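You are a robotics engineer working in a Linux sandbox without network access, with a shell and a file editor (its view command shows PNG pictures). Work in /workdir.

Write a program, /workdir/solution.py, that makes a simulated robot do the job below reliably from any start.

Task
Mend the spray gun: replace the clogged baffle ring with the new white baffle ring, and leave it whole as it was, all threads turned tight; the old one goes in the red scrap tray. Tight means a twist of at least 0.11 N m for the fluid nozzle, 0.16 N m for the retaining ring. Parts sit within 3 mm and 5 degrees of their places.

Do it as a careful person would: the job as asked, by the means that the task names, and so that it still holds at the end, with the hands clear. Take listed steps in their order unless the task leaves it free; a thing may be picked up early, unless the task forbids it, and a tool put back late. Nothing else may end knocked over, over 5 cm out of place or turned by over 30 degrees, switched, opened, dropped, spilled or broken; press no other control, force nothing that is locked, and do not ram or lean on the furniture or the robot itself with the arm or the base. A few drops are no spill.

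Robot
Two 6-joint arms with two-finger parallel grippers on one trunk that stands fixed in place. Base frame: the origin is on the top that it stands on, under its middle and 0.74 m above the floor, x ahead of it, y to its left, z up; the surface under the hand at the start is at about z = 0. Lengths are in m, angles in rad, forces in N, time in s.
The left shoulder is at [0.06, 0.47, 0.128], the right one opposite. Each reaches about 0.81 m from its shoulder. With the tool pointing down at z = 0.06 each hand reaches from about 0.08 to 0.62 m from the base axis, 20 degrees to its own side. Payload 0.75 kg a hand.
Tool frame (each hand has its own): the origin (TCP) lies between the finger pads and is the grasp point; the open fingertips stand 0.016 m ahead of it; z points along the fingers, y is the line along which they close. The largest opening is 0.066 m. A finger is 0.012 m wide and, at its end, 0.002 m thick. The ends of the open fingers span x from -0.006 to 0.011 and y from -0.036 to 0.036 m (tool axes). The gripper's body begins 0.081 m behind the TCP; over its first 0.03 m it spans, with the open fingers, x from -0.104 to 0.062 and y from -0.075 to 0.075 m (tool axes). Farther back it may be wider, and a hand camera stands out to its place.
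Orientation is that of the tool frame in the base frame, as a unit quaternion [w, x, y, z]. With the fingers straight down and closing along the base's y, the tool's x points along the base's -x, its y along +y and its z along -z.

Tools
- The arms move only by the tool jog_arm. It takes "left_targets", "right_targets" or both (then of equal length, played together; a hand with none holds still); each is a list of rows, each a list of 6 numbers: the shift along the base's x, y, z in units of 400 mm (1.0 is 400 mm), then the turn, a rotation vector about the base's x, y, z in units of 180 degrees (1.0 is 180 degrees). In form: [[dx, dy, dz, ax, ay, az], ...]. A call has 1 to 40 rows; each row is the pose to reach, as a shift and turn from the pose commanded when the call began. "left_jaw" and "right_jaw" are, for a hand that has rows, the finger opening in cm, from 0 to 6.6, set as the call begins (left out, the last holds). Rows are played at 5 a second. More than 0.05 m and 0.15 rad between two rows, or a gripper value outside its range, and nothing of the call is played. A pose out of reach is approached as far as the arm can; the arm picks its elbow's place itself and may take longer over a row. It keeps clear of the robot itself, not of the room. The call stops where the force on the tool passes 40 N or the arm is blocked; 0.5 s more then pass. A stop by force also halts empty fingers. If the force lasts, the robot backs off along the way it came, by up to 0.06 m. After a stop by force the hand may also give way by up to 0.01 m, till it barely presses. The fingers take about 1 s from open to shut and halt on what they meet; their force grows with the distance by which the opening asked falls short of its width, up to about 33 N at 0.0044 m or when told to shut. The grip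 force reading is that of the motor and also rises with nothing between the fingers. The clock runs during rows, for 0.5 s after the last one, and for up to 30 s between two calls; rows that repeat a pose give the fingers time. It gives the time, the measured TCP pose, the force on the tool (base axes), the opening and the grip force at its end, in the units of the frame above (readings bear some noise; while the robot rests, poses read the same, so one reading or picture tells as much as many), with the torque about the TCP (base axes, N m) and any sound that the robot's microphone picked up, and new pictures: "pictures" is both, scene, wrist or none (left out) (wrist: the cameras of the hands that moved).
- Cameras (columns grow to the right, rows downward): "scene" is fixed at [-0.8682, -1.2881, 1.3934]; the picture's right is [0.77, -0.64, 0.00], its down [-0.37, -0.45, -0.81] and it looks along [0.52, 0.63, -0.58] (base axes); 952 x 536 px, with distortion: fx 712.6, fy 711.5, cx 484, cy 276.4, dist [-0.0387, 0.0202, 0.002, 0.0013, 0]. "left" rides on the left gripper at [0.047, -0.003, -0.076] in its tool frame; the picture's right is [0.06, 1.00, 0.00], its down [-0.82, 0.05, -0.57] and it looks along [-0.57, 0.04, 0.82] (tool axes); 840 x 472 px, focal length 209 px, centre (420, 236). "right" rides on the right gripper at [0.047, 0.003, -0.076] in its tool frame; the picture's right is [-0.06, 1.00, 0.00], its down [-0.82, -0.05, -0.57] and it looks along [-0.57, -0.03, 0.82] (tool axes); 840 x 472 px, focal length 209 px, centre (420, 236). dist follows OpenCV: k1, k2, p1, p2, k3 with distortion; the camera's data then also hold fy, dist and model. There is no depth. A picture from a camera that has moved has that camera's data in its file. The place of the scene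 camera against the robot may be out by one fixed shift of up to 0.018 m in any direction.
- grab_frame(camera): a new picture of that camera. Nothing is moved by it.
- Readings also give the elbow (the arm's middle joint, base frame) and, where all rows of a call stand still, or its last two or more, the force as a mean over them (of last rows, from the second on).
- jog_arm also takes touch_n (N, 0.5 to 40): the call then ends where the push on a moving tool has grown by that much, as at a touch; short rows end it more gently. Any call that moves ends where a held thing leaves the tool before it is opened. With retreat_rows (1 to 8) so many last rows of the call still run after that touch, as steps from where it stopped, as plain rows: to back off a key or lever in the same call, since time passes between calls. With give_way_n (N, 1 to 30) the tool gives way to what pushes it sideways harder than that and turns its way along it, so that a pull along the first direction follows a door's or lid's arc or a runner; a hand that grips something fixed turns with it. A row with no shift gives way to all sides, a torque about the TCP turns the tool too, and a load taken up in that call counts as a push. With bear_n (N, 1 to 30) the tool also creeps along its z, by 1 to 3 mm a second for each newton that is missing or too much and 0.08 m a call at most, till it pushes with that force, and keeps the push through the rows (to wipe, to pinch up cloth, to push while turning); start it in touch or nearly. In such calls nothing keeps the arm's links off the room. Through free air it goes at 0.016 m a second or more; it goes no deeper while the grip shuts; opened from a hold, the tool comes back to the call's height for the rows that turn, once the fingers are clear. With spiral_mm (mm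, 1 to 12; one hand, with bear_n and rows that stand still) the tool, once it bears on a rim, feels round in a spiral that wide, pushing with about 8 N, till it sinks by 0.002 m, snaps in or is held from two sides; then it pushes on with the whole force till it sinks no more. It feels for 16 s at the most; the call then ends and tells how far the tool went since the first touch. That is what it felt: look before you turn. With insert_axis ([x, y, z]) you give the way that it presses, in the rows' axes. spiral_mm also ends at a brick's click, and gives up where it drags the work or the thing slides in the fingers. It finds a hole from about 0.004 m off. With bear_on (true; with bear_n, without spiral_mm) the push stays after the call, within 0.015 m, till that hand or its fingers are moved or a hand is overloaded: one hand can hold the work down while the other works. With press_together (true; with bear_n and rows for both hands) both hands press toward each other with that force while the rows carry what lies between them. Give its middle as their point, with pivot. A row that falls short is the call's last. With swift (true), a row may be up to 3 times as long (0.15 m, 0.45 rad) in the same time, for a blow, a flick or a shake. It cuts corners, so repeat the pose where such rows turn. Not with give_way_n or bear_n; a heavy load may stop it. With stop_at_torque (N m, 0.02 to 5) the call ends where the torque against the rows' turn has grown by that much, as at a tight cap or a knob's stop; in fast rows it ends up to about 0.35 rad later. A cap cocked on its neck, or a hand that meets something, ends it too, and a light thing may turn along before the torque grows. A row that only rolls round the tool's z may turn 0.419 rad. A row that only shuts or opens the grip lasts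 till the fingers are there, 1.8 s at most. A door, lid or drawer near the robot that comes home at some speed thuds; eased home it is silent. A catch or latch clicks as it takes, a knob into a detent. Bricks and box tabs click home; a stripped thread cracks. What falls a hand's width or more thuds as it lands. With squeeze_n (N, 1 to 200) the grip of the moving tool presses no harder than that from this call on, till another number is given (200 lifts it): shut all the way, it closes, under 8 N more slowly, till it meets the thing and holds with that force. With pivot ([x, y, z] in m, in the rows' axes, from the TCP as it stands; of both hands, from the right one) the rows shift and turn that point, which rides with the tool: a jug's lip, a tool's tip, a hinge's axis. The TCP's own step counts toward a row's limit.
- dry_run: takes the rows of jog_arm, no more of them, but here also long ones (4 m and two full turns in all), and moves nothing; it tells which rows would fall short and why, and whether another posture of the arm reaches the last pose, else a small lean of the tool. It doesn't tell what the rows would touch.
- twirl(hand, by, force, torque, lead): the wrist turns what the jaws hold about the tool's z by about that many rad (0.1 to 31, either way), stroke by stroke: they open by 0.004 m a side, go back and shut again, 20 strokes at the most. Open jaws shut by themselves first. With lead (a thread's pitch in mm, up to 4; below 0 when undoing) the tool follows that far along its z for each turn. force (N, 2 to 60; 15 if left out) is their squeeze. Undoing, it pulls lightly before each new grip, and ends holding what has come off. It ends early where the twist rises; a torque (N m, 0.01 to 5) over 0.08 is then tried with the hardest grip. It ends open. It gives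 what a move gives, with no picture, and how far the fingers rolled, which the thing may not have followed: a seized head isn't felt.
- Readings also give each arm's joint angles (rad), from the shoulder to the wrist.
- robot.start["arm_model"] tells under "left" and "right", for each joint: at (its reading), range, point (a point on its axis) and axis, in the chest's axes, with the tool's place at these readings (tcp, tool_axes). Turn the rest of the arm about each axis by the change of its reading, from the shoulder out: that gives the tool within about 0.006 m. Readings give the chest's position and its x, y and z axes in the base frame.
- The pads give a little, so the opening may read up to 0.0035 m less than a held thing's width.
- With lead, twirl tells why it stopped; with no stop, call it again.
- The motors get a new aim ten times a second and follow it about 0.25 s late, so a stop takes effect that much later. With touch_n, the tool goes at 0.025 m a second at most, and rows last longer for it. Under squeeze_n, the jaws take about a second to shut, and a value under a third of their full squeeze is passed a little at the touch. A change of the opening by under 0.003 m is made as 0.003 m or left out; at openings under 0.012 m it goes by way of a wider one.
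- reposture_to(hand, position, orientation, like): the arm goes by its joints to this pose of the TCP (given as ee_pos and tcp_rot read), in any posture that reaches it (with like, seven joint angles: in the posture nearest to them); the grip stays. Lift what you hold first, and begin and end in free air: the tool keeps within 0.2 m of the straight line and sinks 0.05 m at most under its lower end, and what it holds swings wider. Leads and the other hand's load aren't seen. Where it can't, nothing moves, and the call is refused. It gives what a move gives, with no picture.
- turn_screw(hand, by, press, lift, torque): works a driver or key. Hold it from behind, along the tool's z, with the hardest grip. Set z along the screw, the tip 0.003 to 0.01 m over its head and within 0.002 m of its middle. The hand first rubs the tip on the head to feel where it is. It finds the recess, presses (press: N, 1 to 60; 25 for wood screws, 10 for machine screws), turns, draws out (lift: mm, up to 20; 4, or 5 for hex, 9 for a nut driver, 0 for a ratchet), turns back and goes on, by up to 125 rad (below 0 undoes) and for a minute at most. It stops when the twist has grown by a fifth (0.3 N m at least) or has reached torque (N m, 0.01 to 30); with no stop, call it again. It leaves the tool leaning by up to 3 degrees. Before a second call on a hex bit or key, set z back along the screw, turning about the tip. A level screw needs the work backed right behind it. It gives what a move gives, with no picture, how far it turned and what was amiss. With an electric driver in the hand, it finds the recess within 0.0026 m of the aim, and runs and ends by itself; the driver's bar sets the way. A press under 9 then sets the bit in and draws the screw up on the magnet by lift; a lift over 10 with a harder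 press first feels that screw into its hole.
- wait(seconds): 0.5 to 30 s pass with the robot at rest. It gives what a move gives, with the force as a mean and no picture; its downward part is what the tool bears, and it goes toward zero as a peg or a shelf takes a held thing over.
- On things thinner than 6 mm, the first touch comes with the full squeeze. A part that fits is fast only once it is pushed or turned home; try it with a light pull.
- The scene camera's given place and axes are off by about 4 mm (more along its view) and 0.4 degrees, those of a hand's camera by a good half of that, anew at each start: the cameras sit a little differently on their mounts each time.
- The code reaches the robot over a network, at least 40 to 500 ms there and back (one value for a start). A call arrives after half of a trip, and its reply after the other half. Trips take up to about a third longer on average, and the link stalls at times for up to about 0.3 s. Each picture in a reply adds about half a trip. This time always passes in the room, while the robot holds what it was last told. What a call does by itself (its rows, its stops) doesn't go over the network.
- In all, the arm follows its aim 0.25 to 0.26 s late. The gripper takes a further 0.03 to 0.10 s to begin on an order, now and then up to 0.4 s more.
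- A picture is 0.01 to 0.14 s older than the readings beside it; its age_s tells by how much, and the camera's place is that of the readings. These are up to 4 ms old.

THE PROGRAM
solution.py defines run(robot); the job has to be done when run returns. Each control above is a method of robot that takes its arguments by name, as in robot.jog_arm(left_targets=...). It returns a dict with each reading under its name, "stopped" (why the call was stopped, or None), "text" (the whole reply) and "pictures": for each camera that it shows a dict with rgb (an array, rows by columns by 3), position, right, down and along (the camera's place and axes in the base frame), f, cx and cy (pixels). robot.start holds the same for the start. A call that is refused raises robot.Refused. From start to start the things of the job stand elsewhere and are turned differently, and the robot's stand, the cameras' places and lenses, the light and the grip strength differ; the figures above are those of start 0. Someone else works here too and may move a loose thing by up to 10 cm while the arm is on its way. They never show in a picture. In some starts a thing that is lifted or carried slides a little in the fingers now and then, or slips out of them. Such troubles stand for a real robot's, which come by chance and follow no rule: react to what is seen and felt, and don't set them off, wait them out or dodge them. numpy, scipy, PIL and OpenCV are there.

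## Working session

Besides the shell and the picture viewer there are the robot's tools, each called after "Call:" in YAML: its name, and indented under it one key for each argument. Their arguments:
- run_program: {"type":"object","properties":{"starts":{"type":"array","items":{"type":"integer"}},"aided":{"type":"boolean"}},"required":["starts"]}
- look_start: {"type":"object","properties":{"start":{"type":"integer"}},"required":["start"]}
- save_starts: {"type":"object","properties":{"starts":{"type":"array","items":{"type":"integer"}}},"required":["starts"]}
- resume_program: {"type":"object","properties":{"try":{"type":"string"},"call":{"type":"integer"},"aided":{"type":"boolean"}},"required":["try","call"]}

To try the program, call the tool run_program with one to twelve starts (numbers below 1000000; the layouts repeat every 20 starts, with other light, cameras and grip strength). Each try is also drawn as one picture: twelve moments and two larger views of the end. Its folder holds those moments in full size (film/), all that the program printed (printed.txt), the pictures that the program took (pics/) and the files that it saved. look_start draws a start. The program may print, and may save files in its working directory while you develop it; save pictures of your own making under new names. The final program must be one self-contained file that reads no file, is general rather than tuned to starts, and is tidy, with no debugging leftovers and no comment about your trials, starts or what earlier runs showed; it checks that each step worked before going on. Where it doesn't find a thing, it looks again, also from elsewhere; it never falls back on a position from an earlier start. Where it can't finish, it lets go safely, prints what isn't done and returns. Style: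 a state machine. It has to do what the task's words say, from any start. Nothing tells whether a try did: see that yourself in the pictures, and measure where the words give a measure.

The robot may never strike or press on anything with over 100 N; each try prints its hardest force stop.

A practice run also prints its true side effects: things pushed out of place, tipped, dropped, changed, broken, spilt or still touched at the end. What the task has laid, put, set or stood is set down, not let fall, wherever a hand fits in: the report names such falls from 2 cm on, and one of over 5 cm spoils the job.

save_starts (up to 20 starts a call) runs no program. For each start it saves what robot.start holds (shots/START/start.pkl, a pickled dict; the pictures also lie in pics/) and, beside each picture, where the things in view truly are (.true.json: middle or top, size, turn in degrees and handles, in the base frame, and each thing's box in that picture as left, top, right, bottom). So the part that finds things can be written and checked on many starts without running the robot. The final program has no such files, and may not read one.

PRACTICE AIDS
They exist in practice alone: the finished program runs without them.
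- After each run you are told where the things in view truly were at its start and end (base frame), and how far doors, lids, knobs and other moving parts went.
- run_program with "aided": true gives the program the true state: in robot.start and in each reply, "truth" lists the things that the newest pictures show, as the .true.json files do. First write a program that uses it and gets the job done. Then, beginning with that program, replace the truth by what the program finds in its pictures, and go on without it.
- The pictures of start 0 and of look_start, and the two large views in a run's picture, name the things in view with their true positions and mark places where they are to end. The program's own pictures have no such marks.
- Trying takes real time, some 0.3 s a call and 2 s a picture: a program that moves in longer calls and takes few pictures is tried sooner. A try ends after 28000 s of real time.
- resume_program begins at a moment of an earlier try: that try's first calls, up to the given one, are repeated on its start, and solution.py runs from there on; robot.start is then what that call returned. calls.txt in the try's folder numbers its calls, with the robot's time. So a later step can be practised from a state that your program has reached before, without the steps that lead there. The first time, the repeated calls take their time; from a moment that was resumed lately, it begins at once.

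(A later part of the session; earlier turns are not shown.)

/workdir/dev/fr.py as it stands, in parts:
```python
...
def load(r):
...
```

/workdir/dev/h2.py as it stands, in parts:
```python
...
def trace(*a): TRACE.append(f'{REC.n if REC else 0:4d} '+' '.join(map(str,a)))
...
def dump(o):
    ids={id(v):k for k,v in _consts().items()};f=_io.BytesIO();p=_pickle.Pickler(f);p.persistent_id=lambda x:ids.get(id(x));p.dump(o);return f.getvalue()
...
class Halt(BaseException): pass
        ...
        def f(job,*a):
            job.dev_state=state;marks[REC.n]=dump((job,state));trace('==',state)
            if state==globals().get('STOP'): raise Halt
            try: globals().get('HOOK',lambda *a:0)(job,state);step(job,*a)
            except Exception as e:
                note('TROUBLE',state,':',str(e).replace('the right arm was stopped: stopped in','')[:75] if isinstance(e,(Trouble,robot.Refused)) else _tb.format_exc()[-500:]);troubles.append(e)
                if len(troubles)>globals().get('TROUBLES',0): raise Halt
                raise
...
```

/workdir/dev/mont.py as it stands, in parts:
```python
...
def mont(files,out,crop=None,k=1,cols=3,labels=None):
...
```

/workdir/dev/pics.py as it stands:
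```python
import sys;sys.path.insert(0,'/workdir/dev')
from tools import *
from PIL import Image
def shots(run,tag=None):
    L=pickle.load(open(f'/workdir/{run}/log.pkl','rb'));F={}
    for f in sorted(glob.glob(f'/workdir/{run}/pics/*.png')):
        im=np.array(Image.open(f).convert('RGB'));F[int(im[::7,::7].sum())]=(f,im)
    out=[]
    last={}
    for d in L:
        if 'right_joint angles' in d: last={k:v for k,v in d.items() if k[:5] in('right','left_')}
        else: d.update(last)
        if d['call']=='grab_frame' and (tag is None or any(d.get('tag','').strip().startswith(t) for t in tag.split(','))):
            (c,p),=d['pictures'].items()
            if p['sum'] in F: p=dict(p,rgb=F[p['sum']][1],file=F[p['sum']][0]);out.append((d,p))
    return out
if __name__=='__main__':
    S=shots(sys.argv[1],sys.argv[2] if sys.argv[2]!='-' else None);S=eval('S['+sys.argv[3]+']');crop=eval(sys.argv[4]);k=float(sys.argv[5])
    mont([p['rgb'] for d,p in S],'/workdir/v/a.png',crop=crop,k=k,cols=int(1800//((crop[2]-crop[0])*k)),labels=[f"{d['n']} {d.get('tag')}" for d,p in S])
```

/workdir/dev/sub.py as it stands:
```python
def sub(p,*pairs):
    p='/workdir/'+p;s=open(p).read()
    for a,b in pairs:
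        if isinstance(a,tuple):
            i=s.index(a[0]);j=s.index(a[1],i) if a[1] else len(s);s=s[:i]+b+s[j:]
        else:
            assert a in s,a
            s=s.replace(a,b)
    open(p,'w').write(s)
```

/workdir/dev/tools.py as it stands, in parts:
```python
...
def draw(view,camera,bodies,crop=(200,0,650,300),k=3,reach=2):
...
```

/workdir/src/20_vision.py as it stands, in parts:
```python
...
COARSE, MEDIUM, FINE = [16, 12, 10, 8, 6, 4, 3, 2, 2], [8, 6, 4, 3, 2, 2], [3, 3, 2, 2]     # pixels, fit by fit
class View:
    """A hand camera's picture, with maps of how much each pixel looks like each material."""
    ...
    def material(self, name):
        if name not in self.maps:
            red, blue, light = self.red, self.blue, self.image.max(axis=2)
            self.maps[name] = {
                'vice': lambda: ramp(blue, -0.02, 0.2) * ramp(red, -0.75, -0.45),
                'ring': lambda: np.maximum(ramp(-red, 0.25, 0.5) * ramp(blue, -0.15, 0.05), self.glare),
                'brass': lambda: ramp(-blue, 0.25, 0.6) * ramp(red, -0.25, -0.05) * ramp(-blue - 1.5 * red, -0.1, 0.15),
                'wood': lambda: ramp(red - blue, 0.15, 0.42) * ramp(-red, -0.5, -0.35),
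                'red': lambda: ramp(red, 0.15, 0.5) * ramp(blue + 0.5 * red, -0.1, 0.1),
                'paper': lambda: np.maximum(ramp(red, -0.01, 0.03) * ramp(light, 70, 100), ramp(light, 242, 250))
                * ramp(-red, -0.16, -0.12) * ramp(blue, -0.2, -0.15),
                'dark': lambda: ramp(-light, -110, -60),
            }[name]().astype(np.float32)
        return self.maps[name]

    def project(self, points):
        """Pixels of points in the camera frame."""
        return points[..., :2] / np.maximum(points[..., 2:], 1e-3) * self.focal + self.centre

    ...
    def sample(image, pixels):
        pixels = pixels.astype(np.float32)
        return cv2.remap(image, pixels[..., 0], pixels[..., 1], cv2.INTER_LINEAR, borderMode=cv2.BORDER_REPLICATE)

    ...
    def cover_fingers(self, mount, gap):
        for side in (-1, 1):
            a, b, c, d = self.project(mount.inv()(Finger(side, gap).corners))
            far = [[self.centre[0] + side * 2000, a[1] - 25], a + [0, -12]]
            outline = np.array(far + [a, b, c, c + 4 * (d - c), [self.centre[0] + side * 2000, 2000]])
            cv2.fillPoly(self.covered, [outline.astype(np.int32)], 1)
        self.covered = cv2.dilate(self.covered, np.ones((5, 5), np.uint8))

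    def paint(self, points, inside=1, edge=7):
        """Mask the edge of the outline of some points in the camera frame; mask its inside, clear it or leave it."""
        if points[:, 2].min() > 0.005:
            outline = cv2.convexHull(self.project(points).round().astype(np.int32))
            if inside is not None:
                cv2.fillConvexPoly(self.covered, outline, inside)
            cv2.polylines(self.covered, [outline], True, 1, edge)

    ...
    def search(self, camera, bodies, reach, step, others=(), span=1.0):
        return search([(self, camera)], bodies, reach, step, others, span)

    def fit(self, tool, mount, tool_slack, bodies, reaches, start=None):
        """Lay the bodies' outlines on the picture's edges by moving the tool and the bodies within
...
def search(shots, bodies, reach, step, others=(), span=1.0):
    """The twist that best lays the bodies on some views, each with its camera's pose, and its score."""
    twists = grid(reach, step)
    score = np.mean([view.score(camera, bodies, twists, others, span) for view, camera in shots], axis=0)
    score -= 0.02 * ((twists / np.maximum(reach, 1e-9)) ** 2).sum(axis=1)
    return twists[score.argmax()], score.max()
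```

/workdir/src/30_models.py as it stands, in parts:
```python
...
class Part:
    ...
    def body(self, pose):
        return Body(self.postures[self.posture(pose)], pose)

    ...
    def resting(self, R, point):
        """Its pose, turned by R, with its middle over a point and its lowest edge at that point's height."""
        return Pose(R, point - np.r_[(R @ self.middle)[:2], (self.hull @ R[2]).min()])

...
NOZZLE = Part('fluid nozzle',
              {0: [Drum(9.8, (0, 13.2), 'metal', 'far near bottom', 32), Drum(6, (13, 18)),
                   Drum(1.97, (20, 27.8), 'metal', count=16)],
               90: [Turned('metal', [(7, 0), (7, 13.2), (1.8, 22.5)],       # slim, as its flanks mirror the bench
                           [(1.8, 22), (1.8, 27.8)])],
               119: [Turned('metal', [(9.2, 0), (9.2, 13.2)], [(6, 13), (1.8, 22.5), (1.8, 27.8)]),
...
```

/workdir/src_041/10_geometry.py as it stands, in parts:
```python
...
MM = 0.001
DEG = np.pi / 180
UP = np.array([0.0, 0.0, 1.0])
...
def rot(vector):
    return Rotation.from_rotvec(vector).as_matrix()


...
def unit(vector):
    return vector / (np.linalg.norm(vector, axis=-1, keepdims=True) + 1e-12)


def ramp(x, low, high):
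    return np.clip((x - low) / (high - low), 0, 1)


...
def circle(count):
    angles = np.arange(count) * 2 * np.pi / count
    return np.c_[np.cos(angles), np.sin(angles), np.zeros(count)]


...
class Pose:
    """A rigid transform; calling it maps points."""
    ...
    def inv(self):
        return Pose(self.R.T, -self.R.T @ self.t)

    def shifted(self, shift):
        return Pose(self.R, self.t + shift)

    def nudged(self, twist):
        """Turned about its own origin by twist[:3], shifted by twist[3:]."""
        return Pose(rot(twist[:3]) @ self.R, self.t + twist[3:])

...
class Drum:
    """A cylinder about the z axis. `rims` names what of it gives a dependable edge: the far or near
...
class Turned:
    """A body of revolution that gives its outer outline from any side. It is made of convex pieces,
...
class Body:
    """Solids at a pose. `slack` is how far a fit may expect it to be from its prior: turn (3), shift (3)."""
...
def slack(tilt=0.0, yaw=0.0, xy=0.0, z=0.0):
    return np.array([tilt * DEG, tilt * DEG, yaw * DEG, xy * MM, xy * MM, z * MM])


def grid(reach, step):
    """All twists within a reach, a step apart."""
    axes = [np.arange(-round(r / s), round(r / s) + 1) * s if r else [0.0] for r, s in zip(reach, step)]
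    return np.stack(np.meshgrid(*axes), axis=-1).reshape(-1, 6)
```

View /workdir/v/a.png

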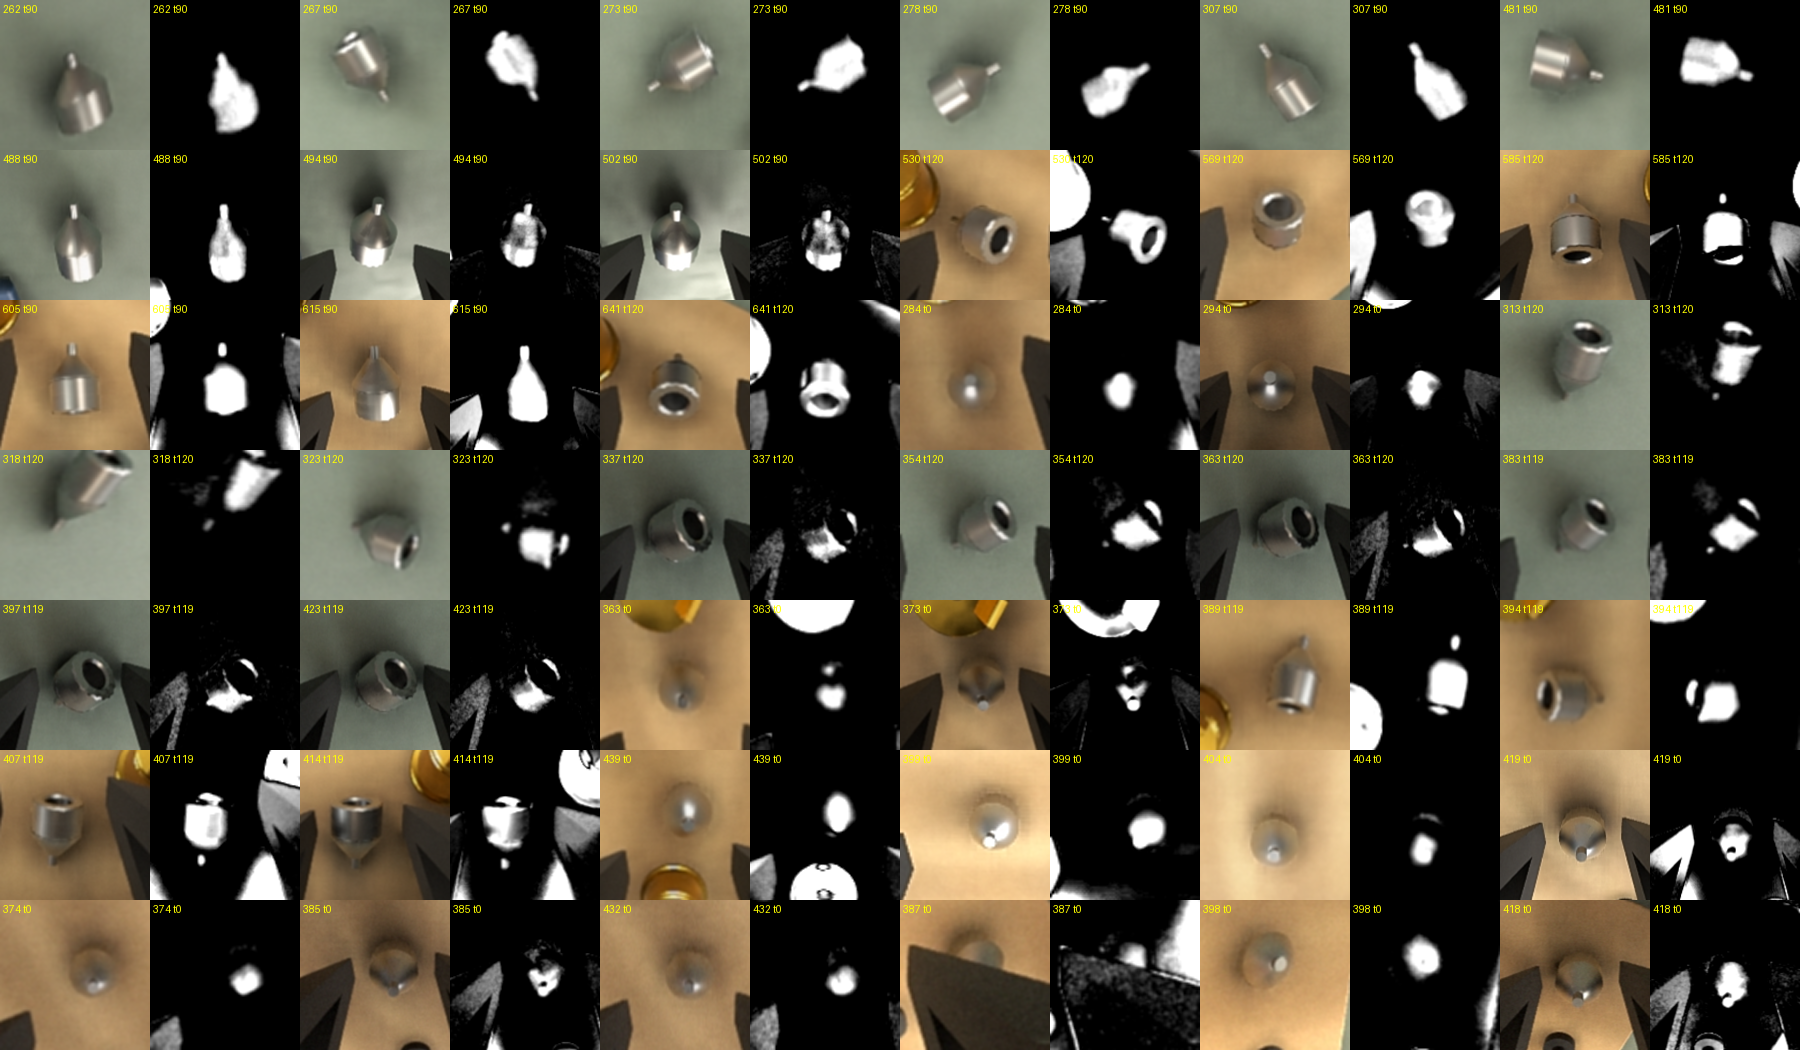

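```bash
cd /workdir && cat > dev/t13.py <<'E'
import sys;sys.path.insert(0,'/workdir/dev')
from pics import *
load('10','20','30')
from multiprocessing import Pool
def odd(v):
    small=cv2.resize(np.clip(np.dstack([v.red,v.blue,v.blue])*120+128,0,255).astype(np.uint8),None,fx=.25,fy=.25,interpolation=cv2.INTER_AREA)
    g=(cv2.resize(cv2.medianBlur(small,23),tuple(v.size)).astype(np.float32)-128)/120
    d=np.hypot(v.red-g[...,0],v.blue-g[...,1]);return (ramp(d/(0.06+0.5*np.hypot(g[...,0],g[...,1])),0.3,0.9)*ramp(v.image.max(axis=2),25,70)).astype(np.float32)
prof=np.array([(4.8,0),(9.2,0),(9.2,13.2),(1.8,22.5),(1.8,27.8),(0,27.8)]);P=[];N=[];A=[]
for a,b in zip(prof,prof[1:]):
    L=np.linalg.norm(b-a);n=int(L/2)+1;t=(b-a)/L
    for s in (np.arange(n)+.5)/n:
        r,z=a+s*(b-a);c=circle(int(3*r)+4);P.append(c*r+UP*z);N.append(c*t[1]-UP*t[0]);A+=[2*np.pi*r*L/n/len(c)]*len(c)
P=np.vstack(P)*MM;N=np.vstack(N);A=np.array(A)
def gleam(v,O,cam,pose,sh):
    p,n=pose(P),N@pose.R.T;rays=unit(p-cam.t);f=-(rays*n).sum(1);up=(rays+2*f[:,None]*n)[:,2]
    w=A*np.maximum(f,0)*ramp(up,-0.2,0.2);k=w>0
    return (v.sample(O,v.project(cam.inv()(p[k]+sh[:,None])))*2-0.8)@w[k],w.sum()
def work(x):
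    r,d,p,t=x;v=View(p);M=Pose(*d['fit'][2:]);v.cover_fingers(M,d['gap']);cam=Pose(*d['fit'][:2])@M;O=np.where(v.covered>0,0.4,odd(v)).astype(np.float32);c=np.array(t['centre'])
    z=8*MM if c[2]>{0:.018,90:.013,119:.0115}[min((0,90,119),key=lambda a:abs(a-t['tilt']))] else 0
    u=v.project(cam.inv()(c))
    if cam.inv()(c)[2]<.03 or (u<30).any() or (u>v.size-30).any() or v.covered[int(u[1]),int(u[0])] or np.linalg.norm((c-(cam.t+d['fit'][1])/2)[:2])>.16: return
    sh=grid(slack(xy=15),slack(xy=1))[:,3:];out={}
    for tilt in NOZZLE.postures:
        best=(-1e9,)
        for yaw in np.arange(0,360,10)*DEG if tilt else [0]:
            pose=NOZZLE.resting(rot(UP*yaw)@rot([tilt,0,0]),np.r_[c[:2],z]);s,w=gleam(v,O,cam,pose,sh)
            if s.max()>best[0]: best=(s.max(),w,pose.shifted(sh[s.argmax()]))
        b=NOZZLE.body(best[2]);b.slack=slack(0,3,1,0.3);v.fit(cam,Pose(),slack(),[b],FINE)
        out[round(tilt/DEG)]=(*best,b.support,b.edges)
    k=max(out,key=lambda k:out[k][0]);pose=out[k][2];u=v.project(cam.inv()(pose(NOZZLE.middle))).astype(int);h=int(0.025/cam.inv()(c)[2]*209);u=np.clip(u,h,v.size-h)
    im=cv2.resize(draw(v,cam,[Body(NOZZLE.figure[:1],pose)],crop=(u[0]-h,u[1]-h,u[0]+h,u[1]+h),k=3),(150,150))
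    ok=abs(k-t['tilt'])<10
    return f"{r[5:13]} {d['n']} t{t['tilt']} {'ok' if ok else 'BAD'} a{np.arctan2(pose.R[1,2],pose.R[0,2])/DEG:.0f} "+' '.join(f'{k}:{o[0]:.0f}/{o[1]:.0f},{o[3]:.0f}/{o[4]:.0f}' for k,o in out.items()),im,ok
X=[]
for r in '046_start2010 037_start3 039_start13 046_start2002 038_start0 039_start14'.split():
    T={}
    for d,p in shots('runs/'+r):
        T.update({t['name']:dict(t,n=d['n']) for t in d.get('truth') or [] if 'centre' in t});t=T.get('fluid nozzle')
        if 'fit' in d and t and t['n']==d['n'] and t['centre'][2]<.025 and not d['held'] and (d['tag']=='spot' or d.get('focus')=='NOZZLE'): X.append(('runs/'+r,d,p,t))
R=[x for x in Pool(8).map(work,X) if x]
print(sum(x[2] for x in R),len(R))
for i,x in enumerate(R):
    if not x[2] or i%4==0: print(x[0])
mont([x[1] for x in R],'/workdir/v/a.png',cols=12,labels=[' '.join(x[0].split()[1:4]) for x in R])
E
nproc; time python3 dev/t13.py
```

```text
2
56 132
046_star 262 t90 ok a-110 0:102/102,20/61 90:239/240,25/40 119:164/152,29/45
046_star 283 t90 ok a-110 0:80/94,9/40 90:192/241,19/32 119:139/164,20/36
046_star 322 t90 ok a70 0:78/70,25/62 90:199/239,13/41 119:165/166,7/44
046_star 431 t90 ok a-110 0:73/73,25/63 90:183/206,26/40 119:146/166,18/44
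046_star 457 t90 ok a-100 0:124/123,33/62 90:196/197,17/41 119:162/180,15/45
046_star 488 t90 ok a-110 0:120/131,19/56 90:230/238,21/38 119:171/180,16/44
046_star 502 t90 ok a-100 0:75/143,14/54 90:122/208,12/32 119:93/199,18/45
046_star 530 t120 BAD a50 0:61/76,11/62 90:158/238,6/24 119:131/118,18/57
046_star 531 t120 BAD a50 0:58/76,13/62 90:152/238,6/24 119:128/118,20/57
046_star 537 t120 BAD a100 0:34/30,16/60 90:137/230,16/41 119:133/150,12/64
046_star 539 t120 BAD a110 0:44/42,13/60 90:129/229,13/41 119:123/155,13/45
046_star 541 t120 BAD a100 0:51/51,13/61 90:148/230,13/41 119:129/158,11/45
046_star 543 t120 BAD a100 0:53/55,13/60 90:149/229,12/41 119:122/151,14/62
046_star 569 t120 BAD a170 0:104/106,21/60 90:168/242,9/40 119:140/162,15/43
046_star 570 t120 BAD a170 0:102/107,24/60 90:161/242,8/39 119:139/162,12/43
046_star 575 t120 BAD a160 0:12/10,20/48 90:163/214,15/39 119:142/129,20/64
046_star 577 t120 BAD a-40 0:12/10,19/48 90:151/202,14/40 119:140/127,11/63
046_star 580 t120 BAD a60 0:12/10,7/48 90:140/200,12/33 119:133/126,11/63
046_star 585 t120 BAD a60 0:12/10,18/48 90:139/200,14/34 119:131/126,11/63
046_star 613 t90 ok a-130 0:72/61,22/58 90:273/233,21/41 119:193/162,22/42
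046_star 641 t120 BAD a20 0:59/78,18/62 90:126/238,16/40 119:111/137,21/63
046_star 642 t120 BAD a20 0:62/79,16/62 90:137/238,20/40 119:117/146,19/63
046_star 841 t120 BAD a30 0:151/126,24/60 90:218/243,13/39 119:189/179,15/44
046_star 868 t120 BAD a30 0:148/126,26/60 90:215/243,10/40 119:186/180,15/45
046_star 895 t120 BAD a40 0:147/126,18/60 90:219/243,16/39 119:185/179,13/44
046_star 922 t120 BAD a40 0:146/127,17/60 90:214/243,15/39 119:183/180,13/45
037_star 284 t0 BAD a50 0:26/26,26/59 90:62/191,5/40 119:88/143,7/64
037_star 288 t0 BAD a40 0:40/41,21/59 90:85/176,2/40 119:98/144,4/64
037_star 290 t0 BAD a50 0:40/44,28/59 90:74/172,5/40 119:86/149,9/64
037_star 294 t0 BAD a60 0:30/33,35/58 90:67/177,5/40 119:81/147,7/64
037_star 330 t120 ok a170 0:21/33,7/61 90:70/188,8/40 119:92/143,14/64
037_star 354 t120 ok a170 0:19/23,12/60 90:91/208,11/40 119:110/140,12/64
037_star 363 t120 ok a-10 0:12/41,8/61 90:30/174,3/39 119:58/90,11/61
037_star 387 t119 ok a90 0:23/39,6/61 90:80/185,3/35 119:93/104,6/61
037_star 415 t119 ok a180 0:17/17,11/59 90:104/202,13/40 119:121/137,15/64
037_star 543 t118 BAD a-160 0:137/136,19/57 90:177/184,11/40 119:171/182,9/47
037_star 570 t118 BAD a-160 0:108/116,14/60 90:158/198,10/40 119:155/177,8/46
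037_star 596 t118 BAD a-160 0:113/117,13/60 90:172/196,11/40 119:168/177,9/46
037_star 634 t118 BAD a20 0:155/138,16/57 90:217/240,14/39 119:197/165,12/42
037_star 740 t118 BAD a10 0:96/87,9/62 90:171/235,9/40 119:166/166,9/45
037_star 770 t118 BAD a-170 0:88/90,7/62 90:160/195,2/40 119:157/172,9/43
037_star 793 t118 BAD a20 0:152/148,12/56 90:165/234,14/40 119:160/157,16/44
039_star 251 t0 BAD a-60 0:42/64,8/59 90:51/236,8/41 119:71/153,5/63
039_star 363 t0 BAD a-60 0:42/54,10/60 90:64/235,8/40 119:84/151,6/63
039_star 365 t0 BAD a-30 0:56/77,7/59 90:64/236,3/41 119:72/136,3/64
039_star 367 t0 BAD a-30 0:64/82,8/59 90:78/219,4/40 119:83/136,1/64
039_star 373 t0 BAD a-130 0:66/84,9/59 90:80/233,5/41 119:75/161,5/54
039_star 389 t119 BAD a170 0:38/32,18/61 90:191/231,20/40 119:174/152,20/66
039_star 394 t119 BAD a90 0:49/55,10/62 90:146/176,16/41 119:142/160,14/43
039_star 399 t119 BAD a-20 0:62/73,22/62 90:151/240,15/41 119:135/166,13/43
039_star 405 t119 BAD a-20 0:21/17,21/58 90:185/197,13/41 119:154/141,28/63
039_star 407 t119 BAD a-30 0:20/17,12/58 90:172/190,11/40 119:152/140,33/64
039_star 410 t119 BAD a170 0:27/29,16/59 90:120/225,20/41 119:114/148,31/64
039_star 414 t119 BAD a170 0:28/27,20/59 90:124/222,14/41 119:120/146,28/57
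039_star 439 t0 BAD a40 0:47/68,27/62 90:69/174,10/40 119:80/152,11/64
039_star 440 t0 BAD a40 0:47/66,27/62 90:68/175,13/40 119:81/151,9/64
039_star 446 t0 BAD a80 0:10/51,7/62 90:-3/180,10/40 119:45/82,14/60
039_star 448 t0 BAD a100 0:28/76,1/59 90:28/165,8/39 119:50/82,10/61
039_star 450 t0 BAD a120 0:30/80,1/59 90:27/164,11/38 119:47/96,6/62
039_star 457 t0 BAD a90 0:17/86,1/57 90:5/159,7/39 119:32/59,6/58
046_star 269 t0 BAD a100 0:24/49,8/62 90:48/175,12/40 119:75/107,19/63
046_star 373 t0 BAD a110 0:26/49,11/62 90:52/176,11/41 119:78/115,21/63
046_star 375 t0 BAD a100 0:38/70,15/59 90:60/169,13/39 119:70/103,16/62
046_star 377 t0 BAD a110 0:39/75,16/59 90:59/163,13/39 119:65/111,13/62
046_star 379 t0 BAD a120 0:41/77,11/59 90:61/162,13/39 119:67/120,26/60
046_star 399 t0 BAD a80 0:85/105,18/60 90:111/166,15/39 119:120/147,28/64
046_star 404 t0 BAD a70 0:17/48,11/62 90:17/179,12/40 119:62/85,27/59
046_star 410 t0 BAD a90 0:20/43,9/62 90:38/179,13/41 119:75/107,24/62
046_star 413 t0 BAD a90 0:38/68,16/59 90:62/167,13/40 119:72/94,14/60
046_star 415 t0 BAD a100 0:41/83,13/58 90:51/164,11/39 119:61/99,12/61
046_star 419 t0 BAD a10 0:45/84,12/58 90:67/160,12/38 119:66/145,12/41
038_star 264 t0 BAD a110 0:43/69,5/62 90:58/168,9/40 119:79/114,9/63
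038_star 374 t0 BAD a80 0:28/70,6/62 90:22/169,8/39 119:57/89,15/60
038_star 376 t0 BAD a80 0:42/93,4/59 90:34/160,8/39 119:58/81,11/60
038_star 378 t0 BAD a80 0:24/106,6/58 90:8/157,12/40 119:36/74,12/61
038_star 385 t0 BAD a120 0:41/107,9/58 90:33/159,8/40 119:47/124,9/63
038_star 432 t0 BAD a70 0:20/54,5/62 90:17/174,7/41 119:57/90,14/60
038_star 433 t0 BAD a60 0:20/53,6/62 90:17/174,7/41 119:56/84,13/61
038_star 438 t0 BAD a90 0:36/73,6/62 90:36/168,8/40 119:66/99,15/61
038_star 440 t0 BAD a90 0:39/93,12/59 90:26/160,9/39 119:55/91,11/61
038_star 447 t0 BAD a70 0:26/98,1/58 90:8/159,9/40 119:41/62,10/59
038_star 449 t0 BAD a80 0:31/104,9/58 90:21/160,11/40 119:37/73,6/60
039_star 278 t0 BAD a30 0:22/53,5/61 90:28/172,8/40 119:60/81,6/60
039_star 398 t0 BAD a-170 0:43/72,8/62 90:68/169,9/40 119:81/146,18/64
039_star 403 t0 BAD a-170 0:34/56,7/62 90:68/177,10/39 119:83/108,9/63
039_star 409 t0 BAD a110 0:29/32,28/61 90:78/184,5/40 119:94/130,9/64
039_star 412 t0 BAD a60 0:65/73,35/58 90:119/172,10/40 119:116/159,8/45
039_star 414 t0 BAD a-110 0:74/83,31/58 90:113/167,8/41 119:114/157,9/44
039_star 418 t0 BAD a160 0:76/90,28/58 90:104/164,12/40 119:107/159,12/43
real	0m49.764s
user	1m9.969s
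sys	0m1.960s
```

View /workdir/v/a.png

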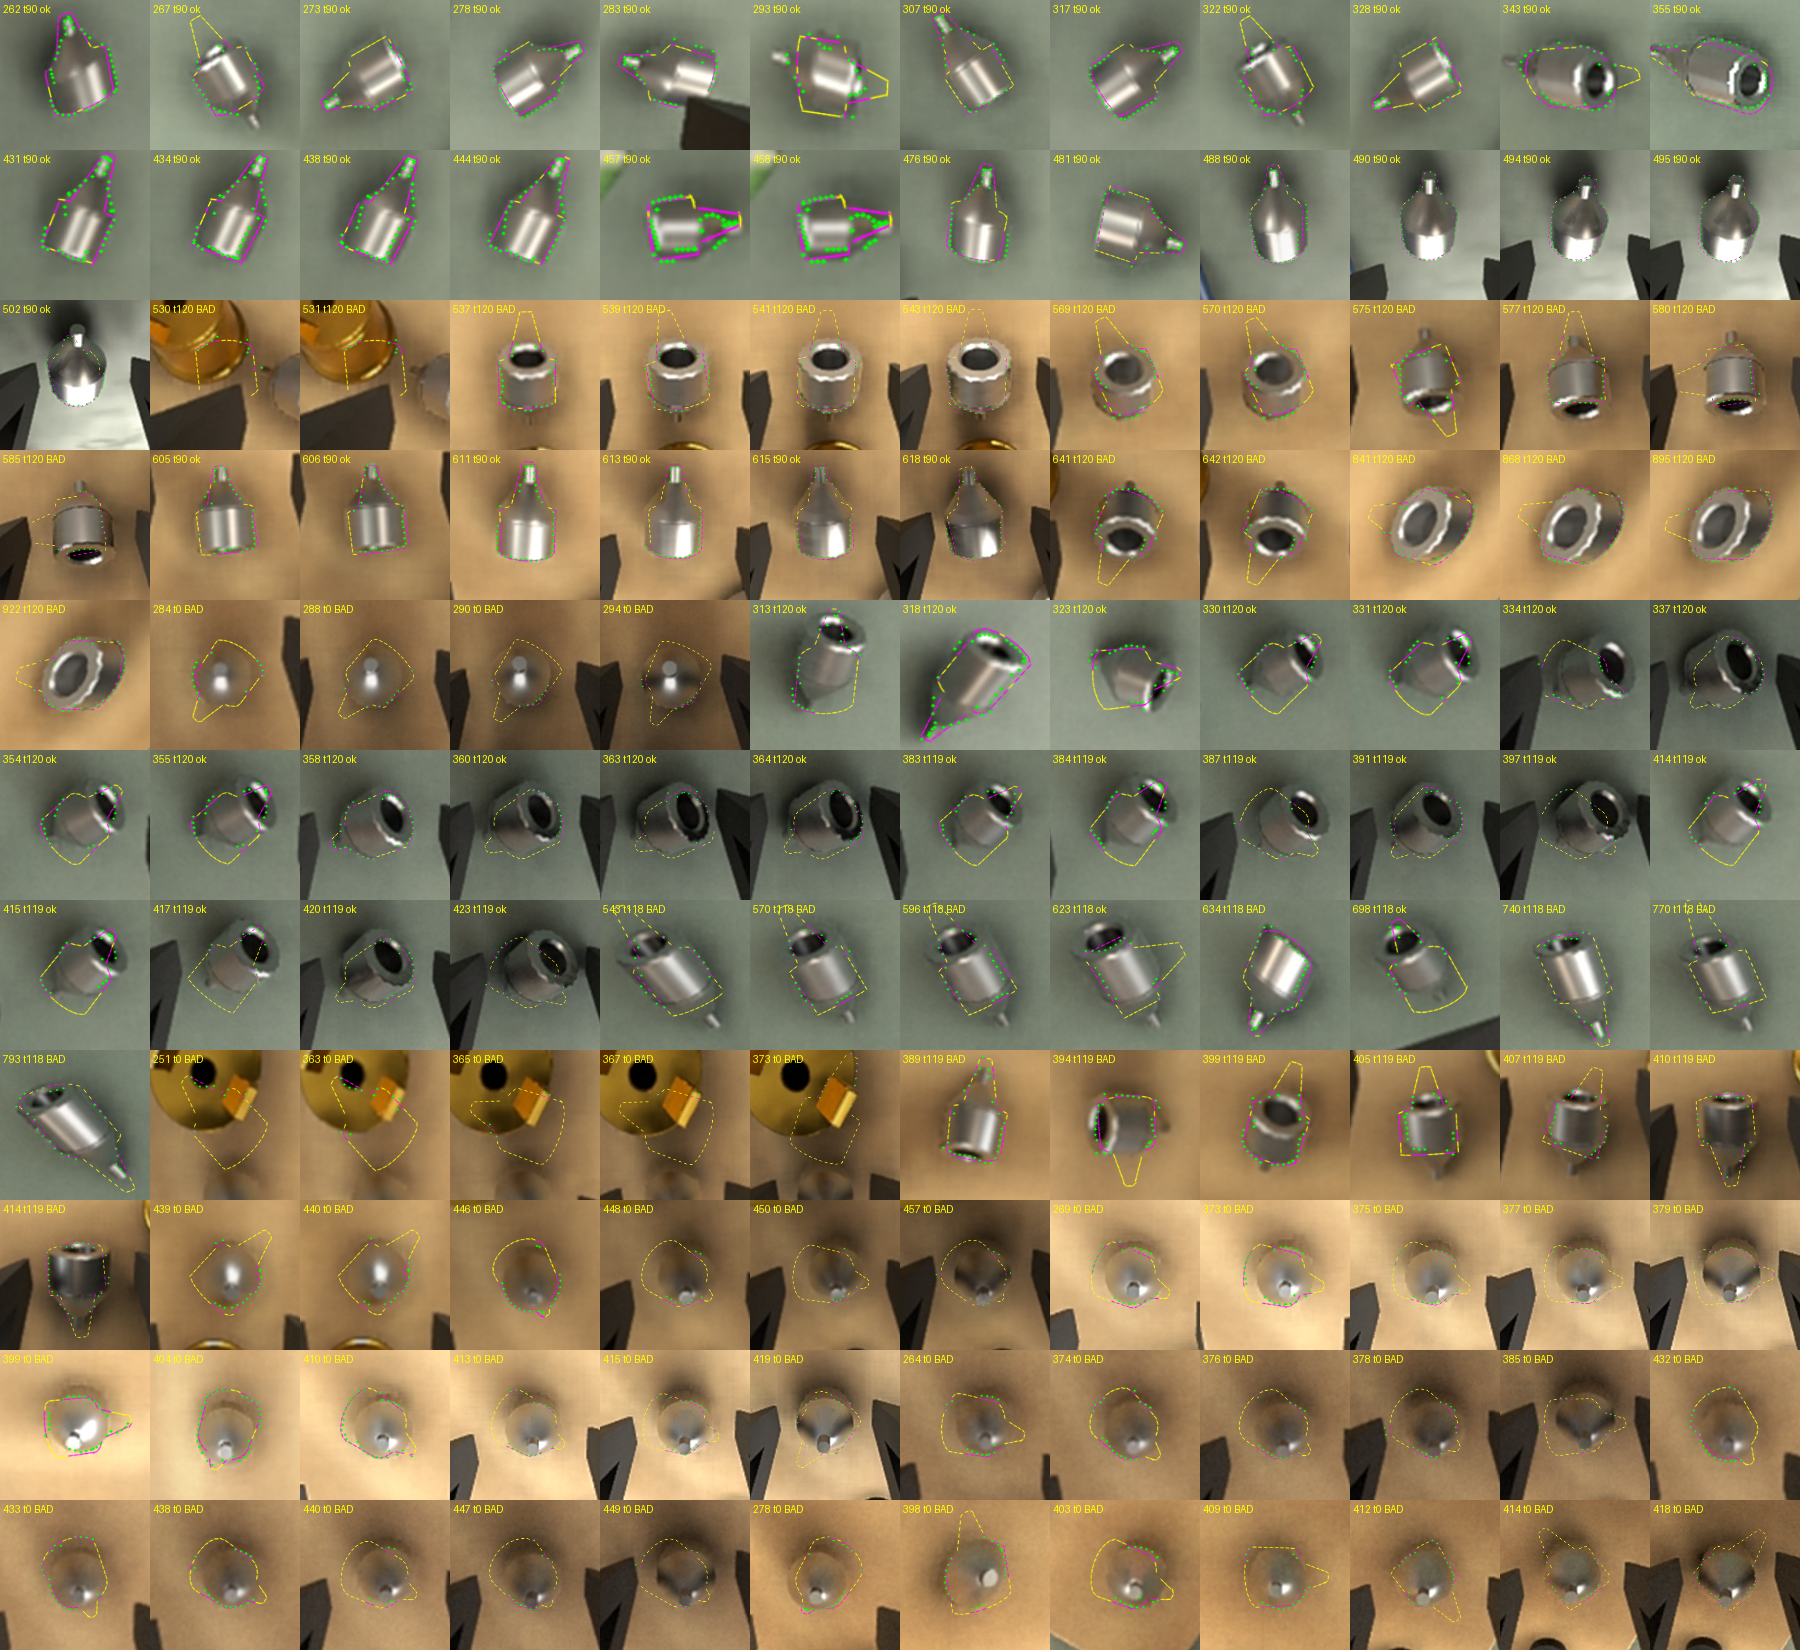

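```bash
cd /workdir && python3 - <<'E'
import sys;sys.path.insert(0,'dev')
from sub import sub
sub('src/20_vision.py',
("""                'dark': lambda: ramp(-light, -110, -60),
""","""                'dark': lambda: ramp(-light, -110, -60),
                'odd': lambda: self.oddness() * ramp(light, 25, 70),
"""),
("    def project(self, points):",'''    def oddness(self):
        """How much each pixel differs in hue from most of those around it."""
        chroma = np.dstack([self.red, self.blue])
        coded = np.uint8(np.clip(chroma[::4, ::4, [0, 1, 1]] * 120 + 128, 0, 255))
        ground = (cv2.resize(cv2.medianBlur(coded, 23), self.rgb.shape[1::-1])[..., :2] - 128.0) / 120
        return ramp(np.linalg.norm(chroma - ground, axis=2) / (0.06 + 0.5 * np.linalg.norm(ground, axis=2)), 0.3, 0.9)

    def project(self, points):'''))
E
cat > dev/t13.py <<'E'
import sys;sys.path.insert(0,'/workdir/dev')
from pics import *
load('10','20','30')
from multiprocessing import Pool
body=[(9.3,0),(9.3,13.2)];tip=[(1.8,22),(1.8,27.8)]
M={'0':(0,NOZZLE.postures[0]),
'90old':(90,NOZZLE.postures[90*DEG]),
'90odd':(90,[Turned('odd',[(7,0),(7,13.2),(1.8,22.5)],tip)]),
'90full':(90,[Turned('metal',body+[(1.8,22.5)],tip)]),
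'90both':(90,[Turned('odd',[(7,0),(7,13.2),(1.8,22.5)],tip),Drum(4.8,(1,0),'metal','bore',20)]),
'119':(119,NOZZLE.figure)}
def work(x):
    r,d,p,t=x;v=View(p);Mo=Pose(*d['fit'][2:]);v.cover_fingers(Mo,d['gap']);cam=Pose(*d['fit'][:2])@Mo;c=np.array(t['centre'])
    T=min((0,90,119),key=lambda a:abs(a-t['tilt']));z=8*MM if c[2]>{0:.018,90:.013,119:.0115}[T] else 0
    u=v.project(cam.inv()(c))
    if cam.inv()(c)[2]<.03 or (u<30).any() or (u>v.size-30).any() or v.covered[int(u[1]),int(u[0])] or np.linalg.norm((c-(cam.t+d['fit'][1])/2)[:2])>.12: return
    for n,R,tt in d['bodies']:
        if n in('CAP','RING','NEW_BAFFLE'): v.paint(cam.inv()(Pose(R,tt)(eval(n).hull)),edge=5)
    out={}
    for name,(tilt,sol) in M.items():
        G=[]
        for yaw in np.arange(0,360,30)*DEG if tilt else [0]:
            b=Body(sol,NOZZLE.resting(rot(UP*yaw)@rot([tilt*DEG,0,0]),np.r_[c[:2],z]));tw,s=v.search(cam,[b],slack(xy=16),slack(xy=2),span=1.5);G.append((s,b.pose.nudged(tw)))
        F=[]
        for s,pose in sorted(G,key=lambda g:-g[0])[:3]:
            b=Body(sol,pose);turn=20*bool(tilt);tw,s=v.search(cam,[b],slack(0,turn,4),slack(1,5,.8));b.pose,b.slack=pose.nudged(tw),slack(0,turn/4,3,3);v.fit(cam,Pose(),slack(),[b],FINE)
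            P=b.pose;rings=[v.sample(v.material('odd'),v.project(cam.inv()(P(UP*z_*MM)+circle(24)*r_*MM))[None]).mean() for z_,r_ in((21,2),(13,10),(13,16))]
            F.append((b.support,b.edges,np.arctan2(P.R[1,2],P.R[0,2])/DEG,s,P(NOZZLE.middle),rings))
        out[name]=F
    return dict(run=r,n=d['n'],T=T,c=c,out=out,tag=d['tag'],z=z,dist=cam.inv()(c)[2])
X=[]
for r in '046_start2010 037_start3 039_start13 046_start2002 038_start0 039_start14'.split():
    T={}
    for d,p in shots('runs/'+r):
        T.update({t['name']:dict(t,n=d['n']) for t in d.get('truth') or [] if 'centre' in t});t=T.get('fluid nozzle')
        if 'fit' in d and t and t['n']==d['n'] and t['centre'][2]<.025 and not d['held'] and (d['tag']=='spot' or d.get('focus')=='NOZZLE'): X.append(('runs/'+r,d,p,t))
R=[x for x in Pool(2).map(work,X) if x];pickle.dump(R,open('v/noz.pkl','wb'))
for T in (0,90,119):
    S=[x for x in R if x['T']==T];print('true',T,len(S))
    for k in M:
        b=np.array([max(x['out'][k],key=lambda f:f[0]-.25*f[1])[:2] for x in S]);print('  ',k,'support',np.percentile(b[:,0],[5,25,50,75,95]),'edges',np.median(b[:,1]))
    print('   rings',np.percentile([x['out']['0'][0][5] for x in S],[10,50,90],axis=0).T.round(2).tolist())
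E
time python3 dev/t13.py
```

```text
true 0 44
   0 support [14.  25.7 31.3 39.8 45.6] edges 60.0
   90old support [ 9.2 12.6 14.7 17.9 20. ] edges 40.0
   90odd support [5.2 6.2 7.1 7.8 9. ] edges 40.0
   90full support [ 9.2 13.2 16.  19.2 22.2] edges 44.0
   90both support [ 5.   6.3  7.1  7.9 13. ] edges 40.5
   119 support [13.3 15.  18.4 23.2 29.2] edges 59.0
   rings [[0.74, 0.96, 1.0], [0.01, 0.03, 0.13], [0.0, 0.0, 0.0]]
true 90 27
   0 support [10.7 17.5 22.3 24.9 31.5] edges 61.0
   90old support [17.  19.2 23.2 28.3 30.3] edges 40.0
   90odd support [13.4 16.4 19.1 22.3 25.8] edges 40.0
   90full support [18.4 22.5 26.8 32.1 36.6] edges 44.0
   90both support [14.  16.6 19.1 22.3 25.8] edges 40.0
   119 support [17.2 21.4 24.7 29.6 40.8] edges 60.0
   rings [[0.75, 0.97, 1.0], [0.24, 0.31, 0.42], [0.02, 0.04, 0.17]]
true 119 55
   0 support [12.4 19.3 22.3 24.9 29.3] edges 60.0
   90old support [12.  14.3 17.3 19.8 21.5] edges 40.0
   90odd support [ 5.1  8.7 12.8 15.6 18. ] edges 40.0
   90full support [13.9 17.1 18.7 21.7 26. ] edges 44.0
   90both support [ 5.1  8.7 12.9 17.8 29.1] edges 40.0
   119 support [23.3 29.5 33.9 39.2 43.9] edges 61.0
   rings [[0.24, 0.95, 1.0], [0.19, 0.31, 0.44], [0.0, 0.02, 0.11]]
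real	0m47.288s
user	1m10.032s
sys	0m1.166s
```

```bash
cd /workdir && cat > dev/t14.py <<'E'
import pickle,numpy as np,collections
R=pickle.load(open('/workdir/v/noz.pkl','rb'))
ramp=lambda x,a,b:np.clip((x-a)/(b-a),0,1);w=lambda a:(a+180)%360-180
best=lambda x,k,s=.25:max(x['out'][k],key=lambda f:f[0]-s*f[1])
G=collections.defaultdict(list)
for x in R:
    if x['T']: G[(x['run'],x['T'],*(x['c'][:2]*250).round())].append(x)
for k in ('90old','90odd','90full','119'):
    E=[]
    for g,S in G.items():
        if (g[1]==90)==(k[:2]=='90') and len(S)>2:
            A=np.array([best(x,k)[2] for x in S]);m=A[np.argmax([(abs(w(A-a))<15).sum() for a in A])];E+=list(abs(w(A-m)))
    print(k,len(E),'az err',np.percentile(E,[50,75,90]).round(),'>25:',(np.array(E)>25).sum())
for k9 in ('90old','90full','90odd'):
  for s in (.25,.35):
    for bonus,b9 in ((0,0),(16,0),(16,-2),(16,4)):
        C=np.zeros((3,3),int)
        for x in R:
            f=max(x['out']['0'],key=lambda f:f[0]-s*f[1]+bonus*ramp(f[5][0],.25,.55)*ramp(-f[5][1],-.22,-.1))
            m0=f[0]-s*f[1]+bonus*(ramp(f[5][0],.25,.55)*ramp(-f[5][1],-.22,-.1)-.4)
            a,b=best(x,k9,s),best(x,'119',s);C[(0,90,119).index(x['T']),np.argmax([m0,a[0]-s*a[1]+b9,b[0]-s*b[1]])]+=1
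        print(k9,s,bonus,b9,C.tolist(),C.sum()-C.trace())
E
python3 dev/t14.py
```

```text
90old 27 az err [10. 14. 44.] >25: 3
90odd 27 az err [2. 4. 8.] >25: 0
90full 27 az err [ 3.  9. 14.] >25: 1
119 55 az err [ 3.  8. 20.] >25: 5
90old 0.25 0 0 [[40, 3, 1], [0, 16, 11], [3, 2, 50]] 20
90old 0.25 16 0 [[42, 2, 0], [0, 16, 11], [1, 3, 51]] 17
90old 0.25 16 -2 [[42, 2, 0], [0, 14, 13], [1, 1, 53]] 17
90old 0.25 16 4 [[41, 3, 0], [0, 21, 6], [1, 8, 46]] 18
90old 0.35 0 0 [[37, 7, 0], [0, 19, 8], [2, 4, 49]] 21
90old 0.35 16 0 [[42, 2, 0], [0, 19, 8], [1, 5, 49]] 16
90old 0.35 16 -2 [[42, 2, 0], [0, 16, 11], [1, 2, 52]] 16
90old 0.35 16 4 [[40, 4, 0], [0, 26, 1], [1, 10, 44]] 16
90full 0.25 0 0 [[39, 4, 1], [0, 19, 8], [3, 1, 51]] 17
90full 0.25 16 0 [[42, 2, 0], [0, 19, 8], [1, 2, 52]] 13
90full 0.25 16 -2 [[42, 1, 1], [0, 18, 9], [1, 0, 54]] 12
90full 0.25 16 4 [[42, 2, 0], [0, 25, 2], [1, 5, 49]] 10
90full 0.35 0 0 [[38, 4, 2], [0, 22, 5], [3, 3, 49]] 17
90full 0.35 16 0 [[42, 2, 0], [0, 22, 5], [1, 3, 51]] 11
90full 0.35 16 -2 [[42, 2, 0], [0, 19, 8], [1, 2, 52]] 13
90full 0.35 16 4 [[41, 3, 0], [0, 25, 2], [1, 10, 44]] 16
90odd 0.25 0 0 [[41, 0, 3], [1, 9, 17], [3, 0, 52]] 24
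90odd 0.25 16 0 [[42, 0, 2], [0, 10, 17], [1, 0, 54]] 20
90odd 0.25 16 -2 [[42, 0, 2], [0, 8, 19], [1, 0, 54]] 22
90odd 0.25 16 4 [[42, 2, 0], [0, 20, 7], [1, 1, 53]] 11
90odd 0.35 0 0 [[40, 2, 2], [1, 13, 13], [4, 0, 51]] 22
90odd 0.35 16 0 [[42, 1, 1], [0, 14, 13], [1, 0, 54]] 16
90odd 0.35 16 -2 [[42, 0, 2], [0, 8, 19], [1, 0, 54]] 22
90odd 0.35 16 4 [[42, 2, 0], [0, 20, 7], [1, 4, 50]] 14
```

```bash
cd /workdir && ls && wc -l src/* && cat dev/b.sh && ls runs | tail -30
```

```text
__pycache__
dev
good_041.py
pics
runs
shots
solution.py
src
src_031
src_037
src_040
src_041
start0
v
  319 src/10_geometry.py
  247 src/20_vision.py
  115 src/30_models.py
  191 src/40_arm.py
  108 src/45_eye.py
  447 src/50_shop.py
  496 src/60_job.py
 1923 total
#!/bin/bash
# b.sh [RUN CALL] [extra python]
cd /workdir; cat src/[1-6]* dev/h2.py > solution.py
if [ -n "$2" ]; then python3 -c "
import pickle,glob
m=pickle.load(open(glob.glob('runs/$1*/marks.pkl')[0],'rb'));print('STATE=',($2,m[$2]))" >> solution.py; shift; shift; fi
echo "$1" >> solution.py; python3 -m py_compile solution.py
041_start221
041_start343
041_start465
041_start587
041_start608
041_start730
041_start851
042_start221
042_start343
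042_start851
043_start1003
043_start1004
043_start1006
043_start1009
043_start1011
043_start1012
043_start1013
043_start1014
043_start1015
043_start1021
044_start1021
045_start1021
046_start2000
046_start2002
046_start2005
046_start2007
046_start2008
046_start2010
046_start2016
046_start2019
```

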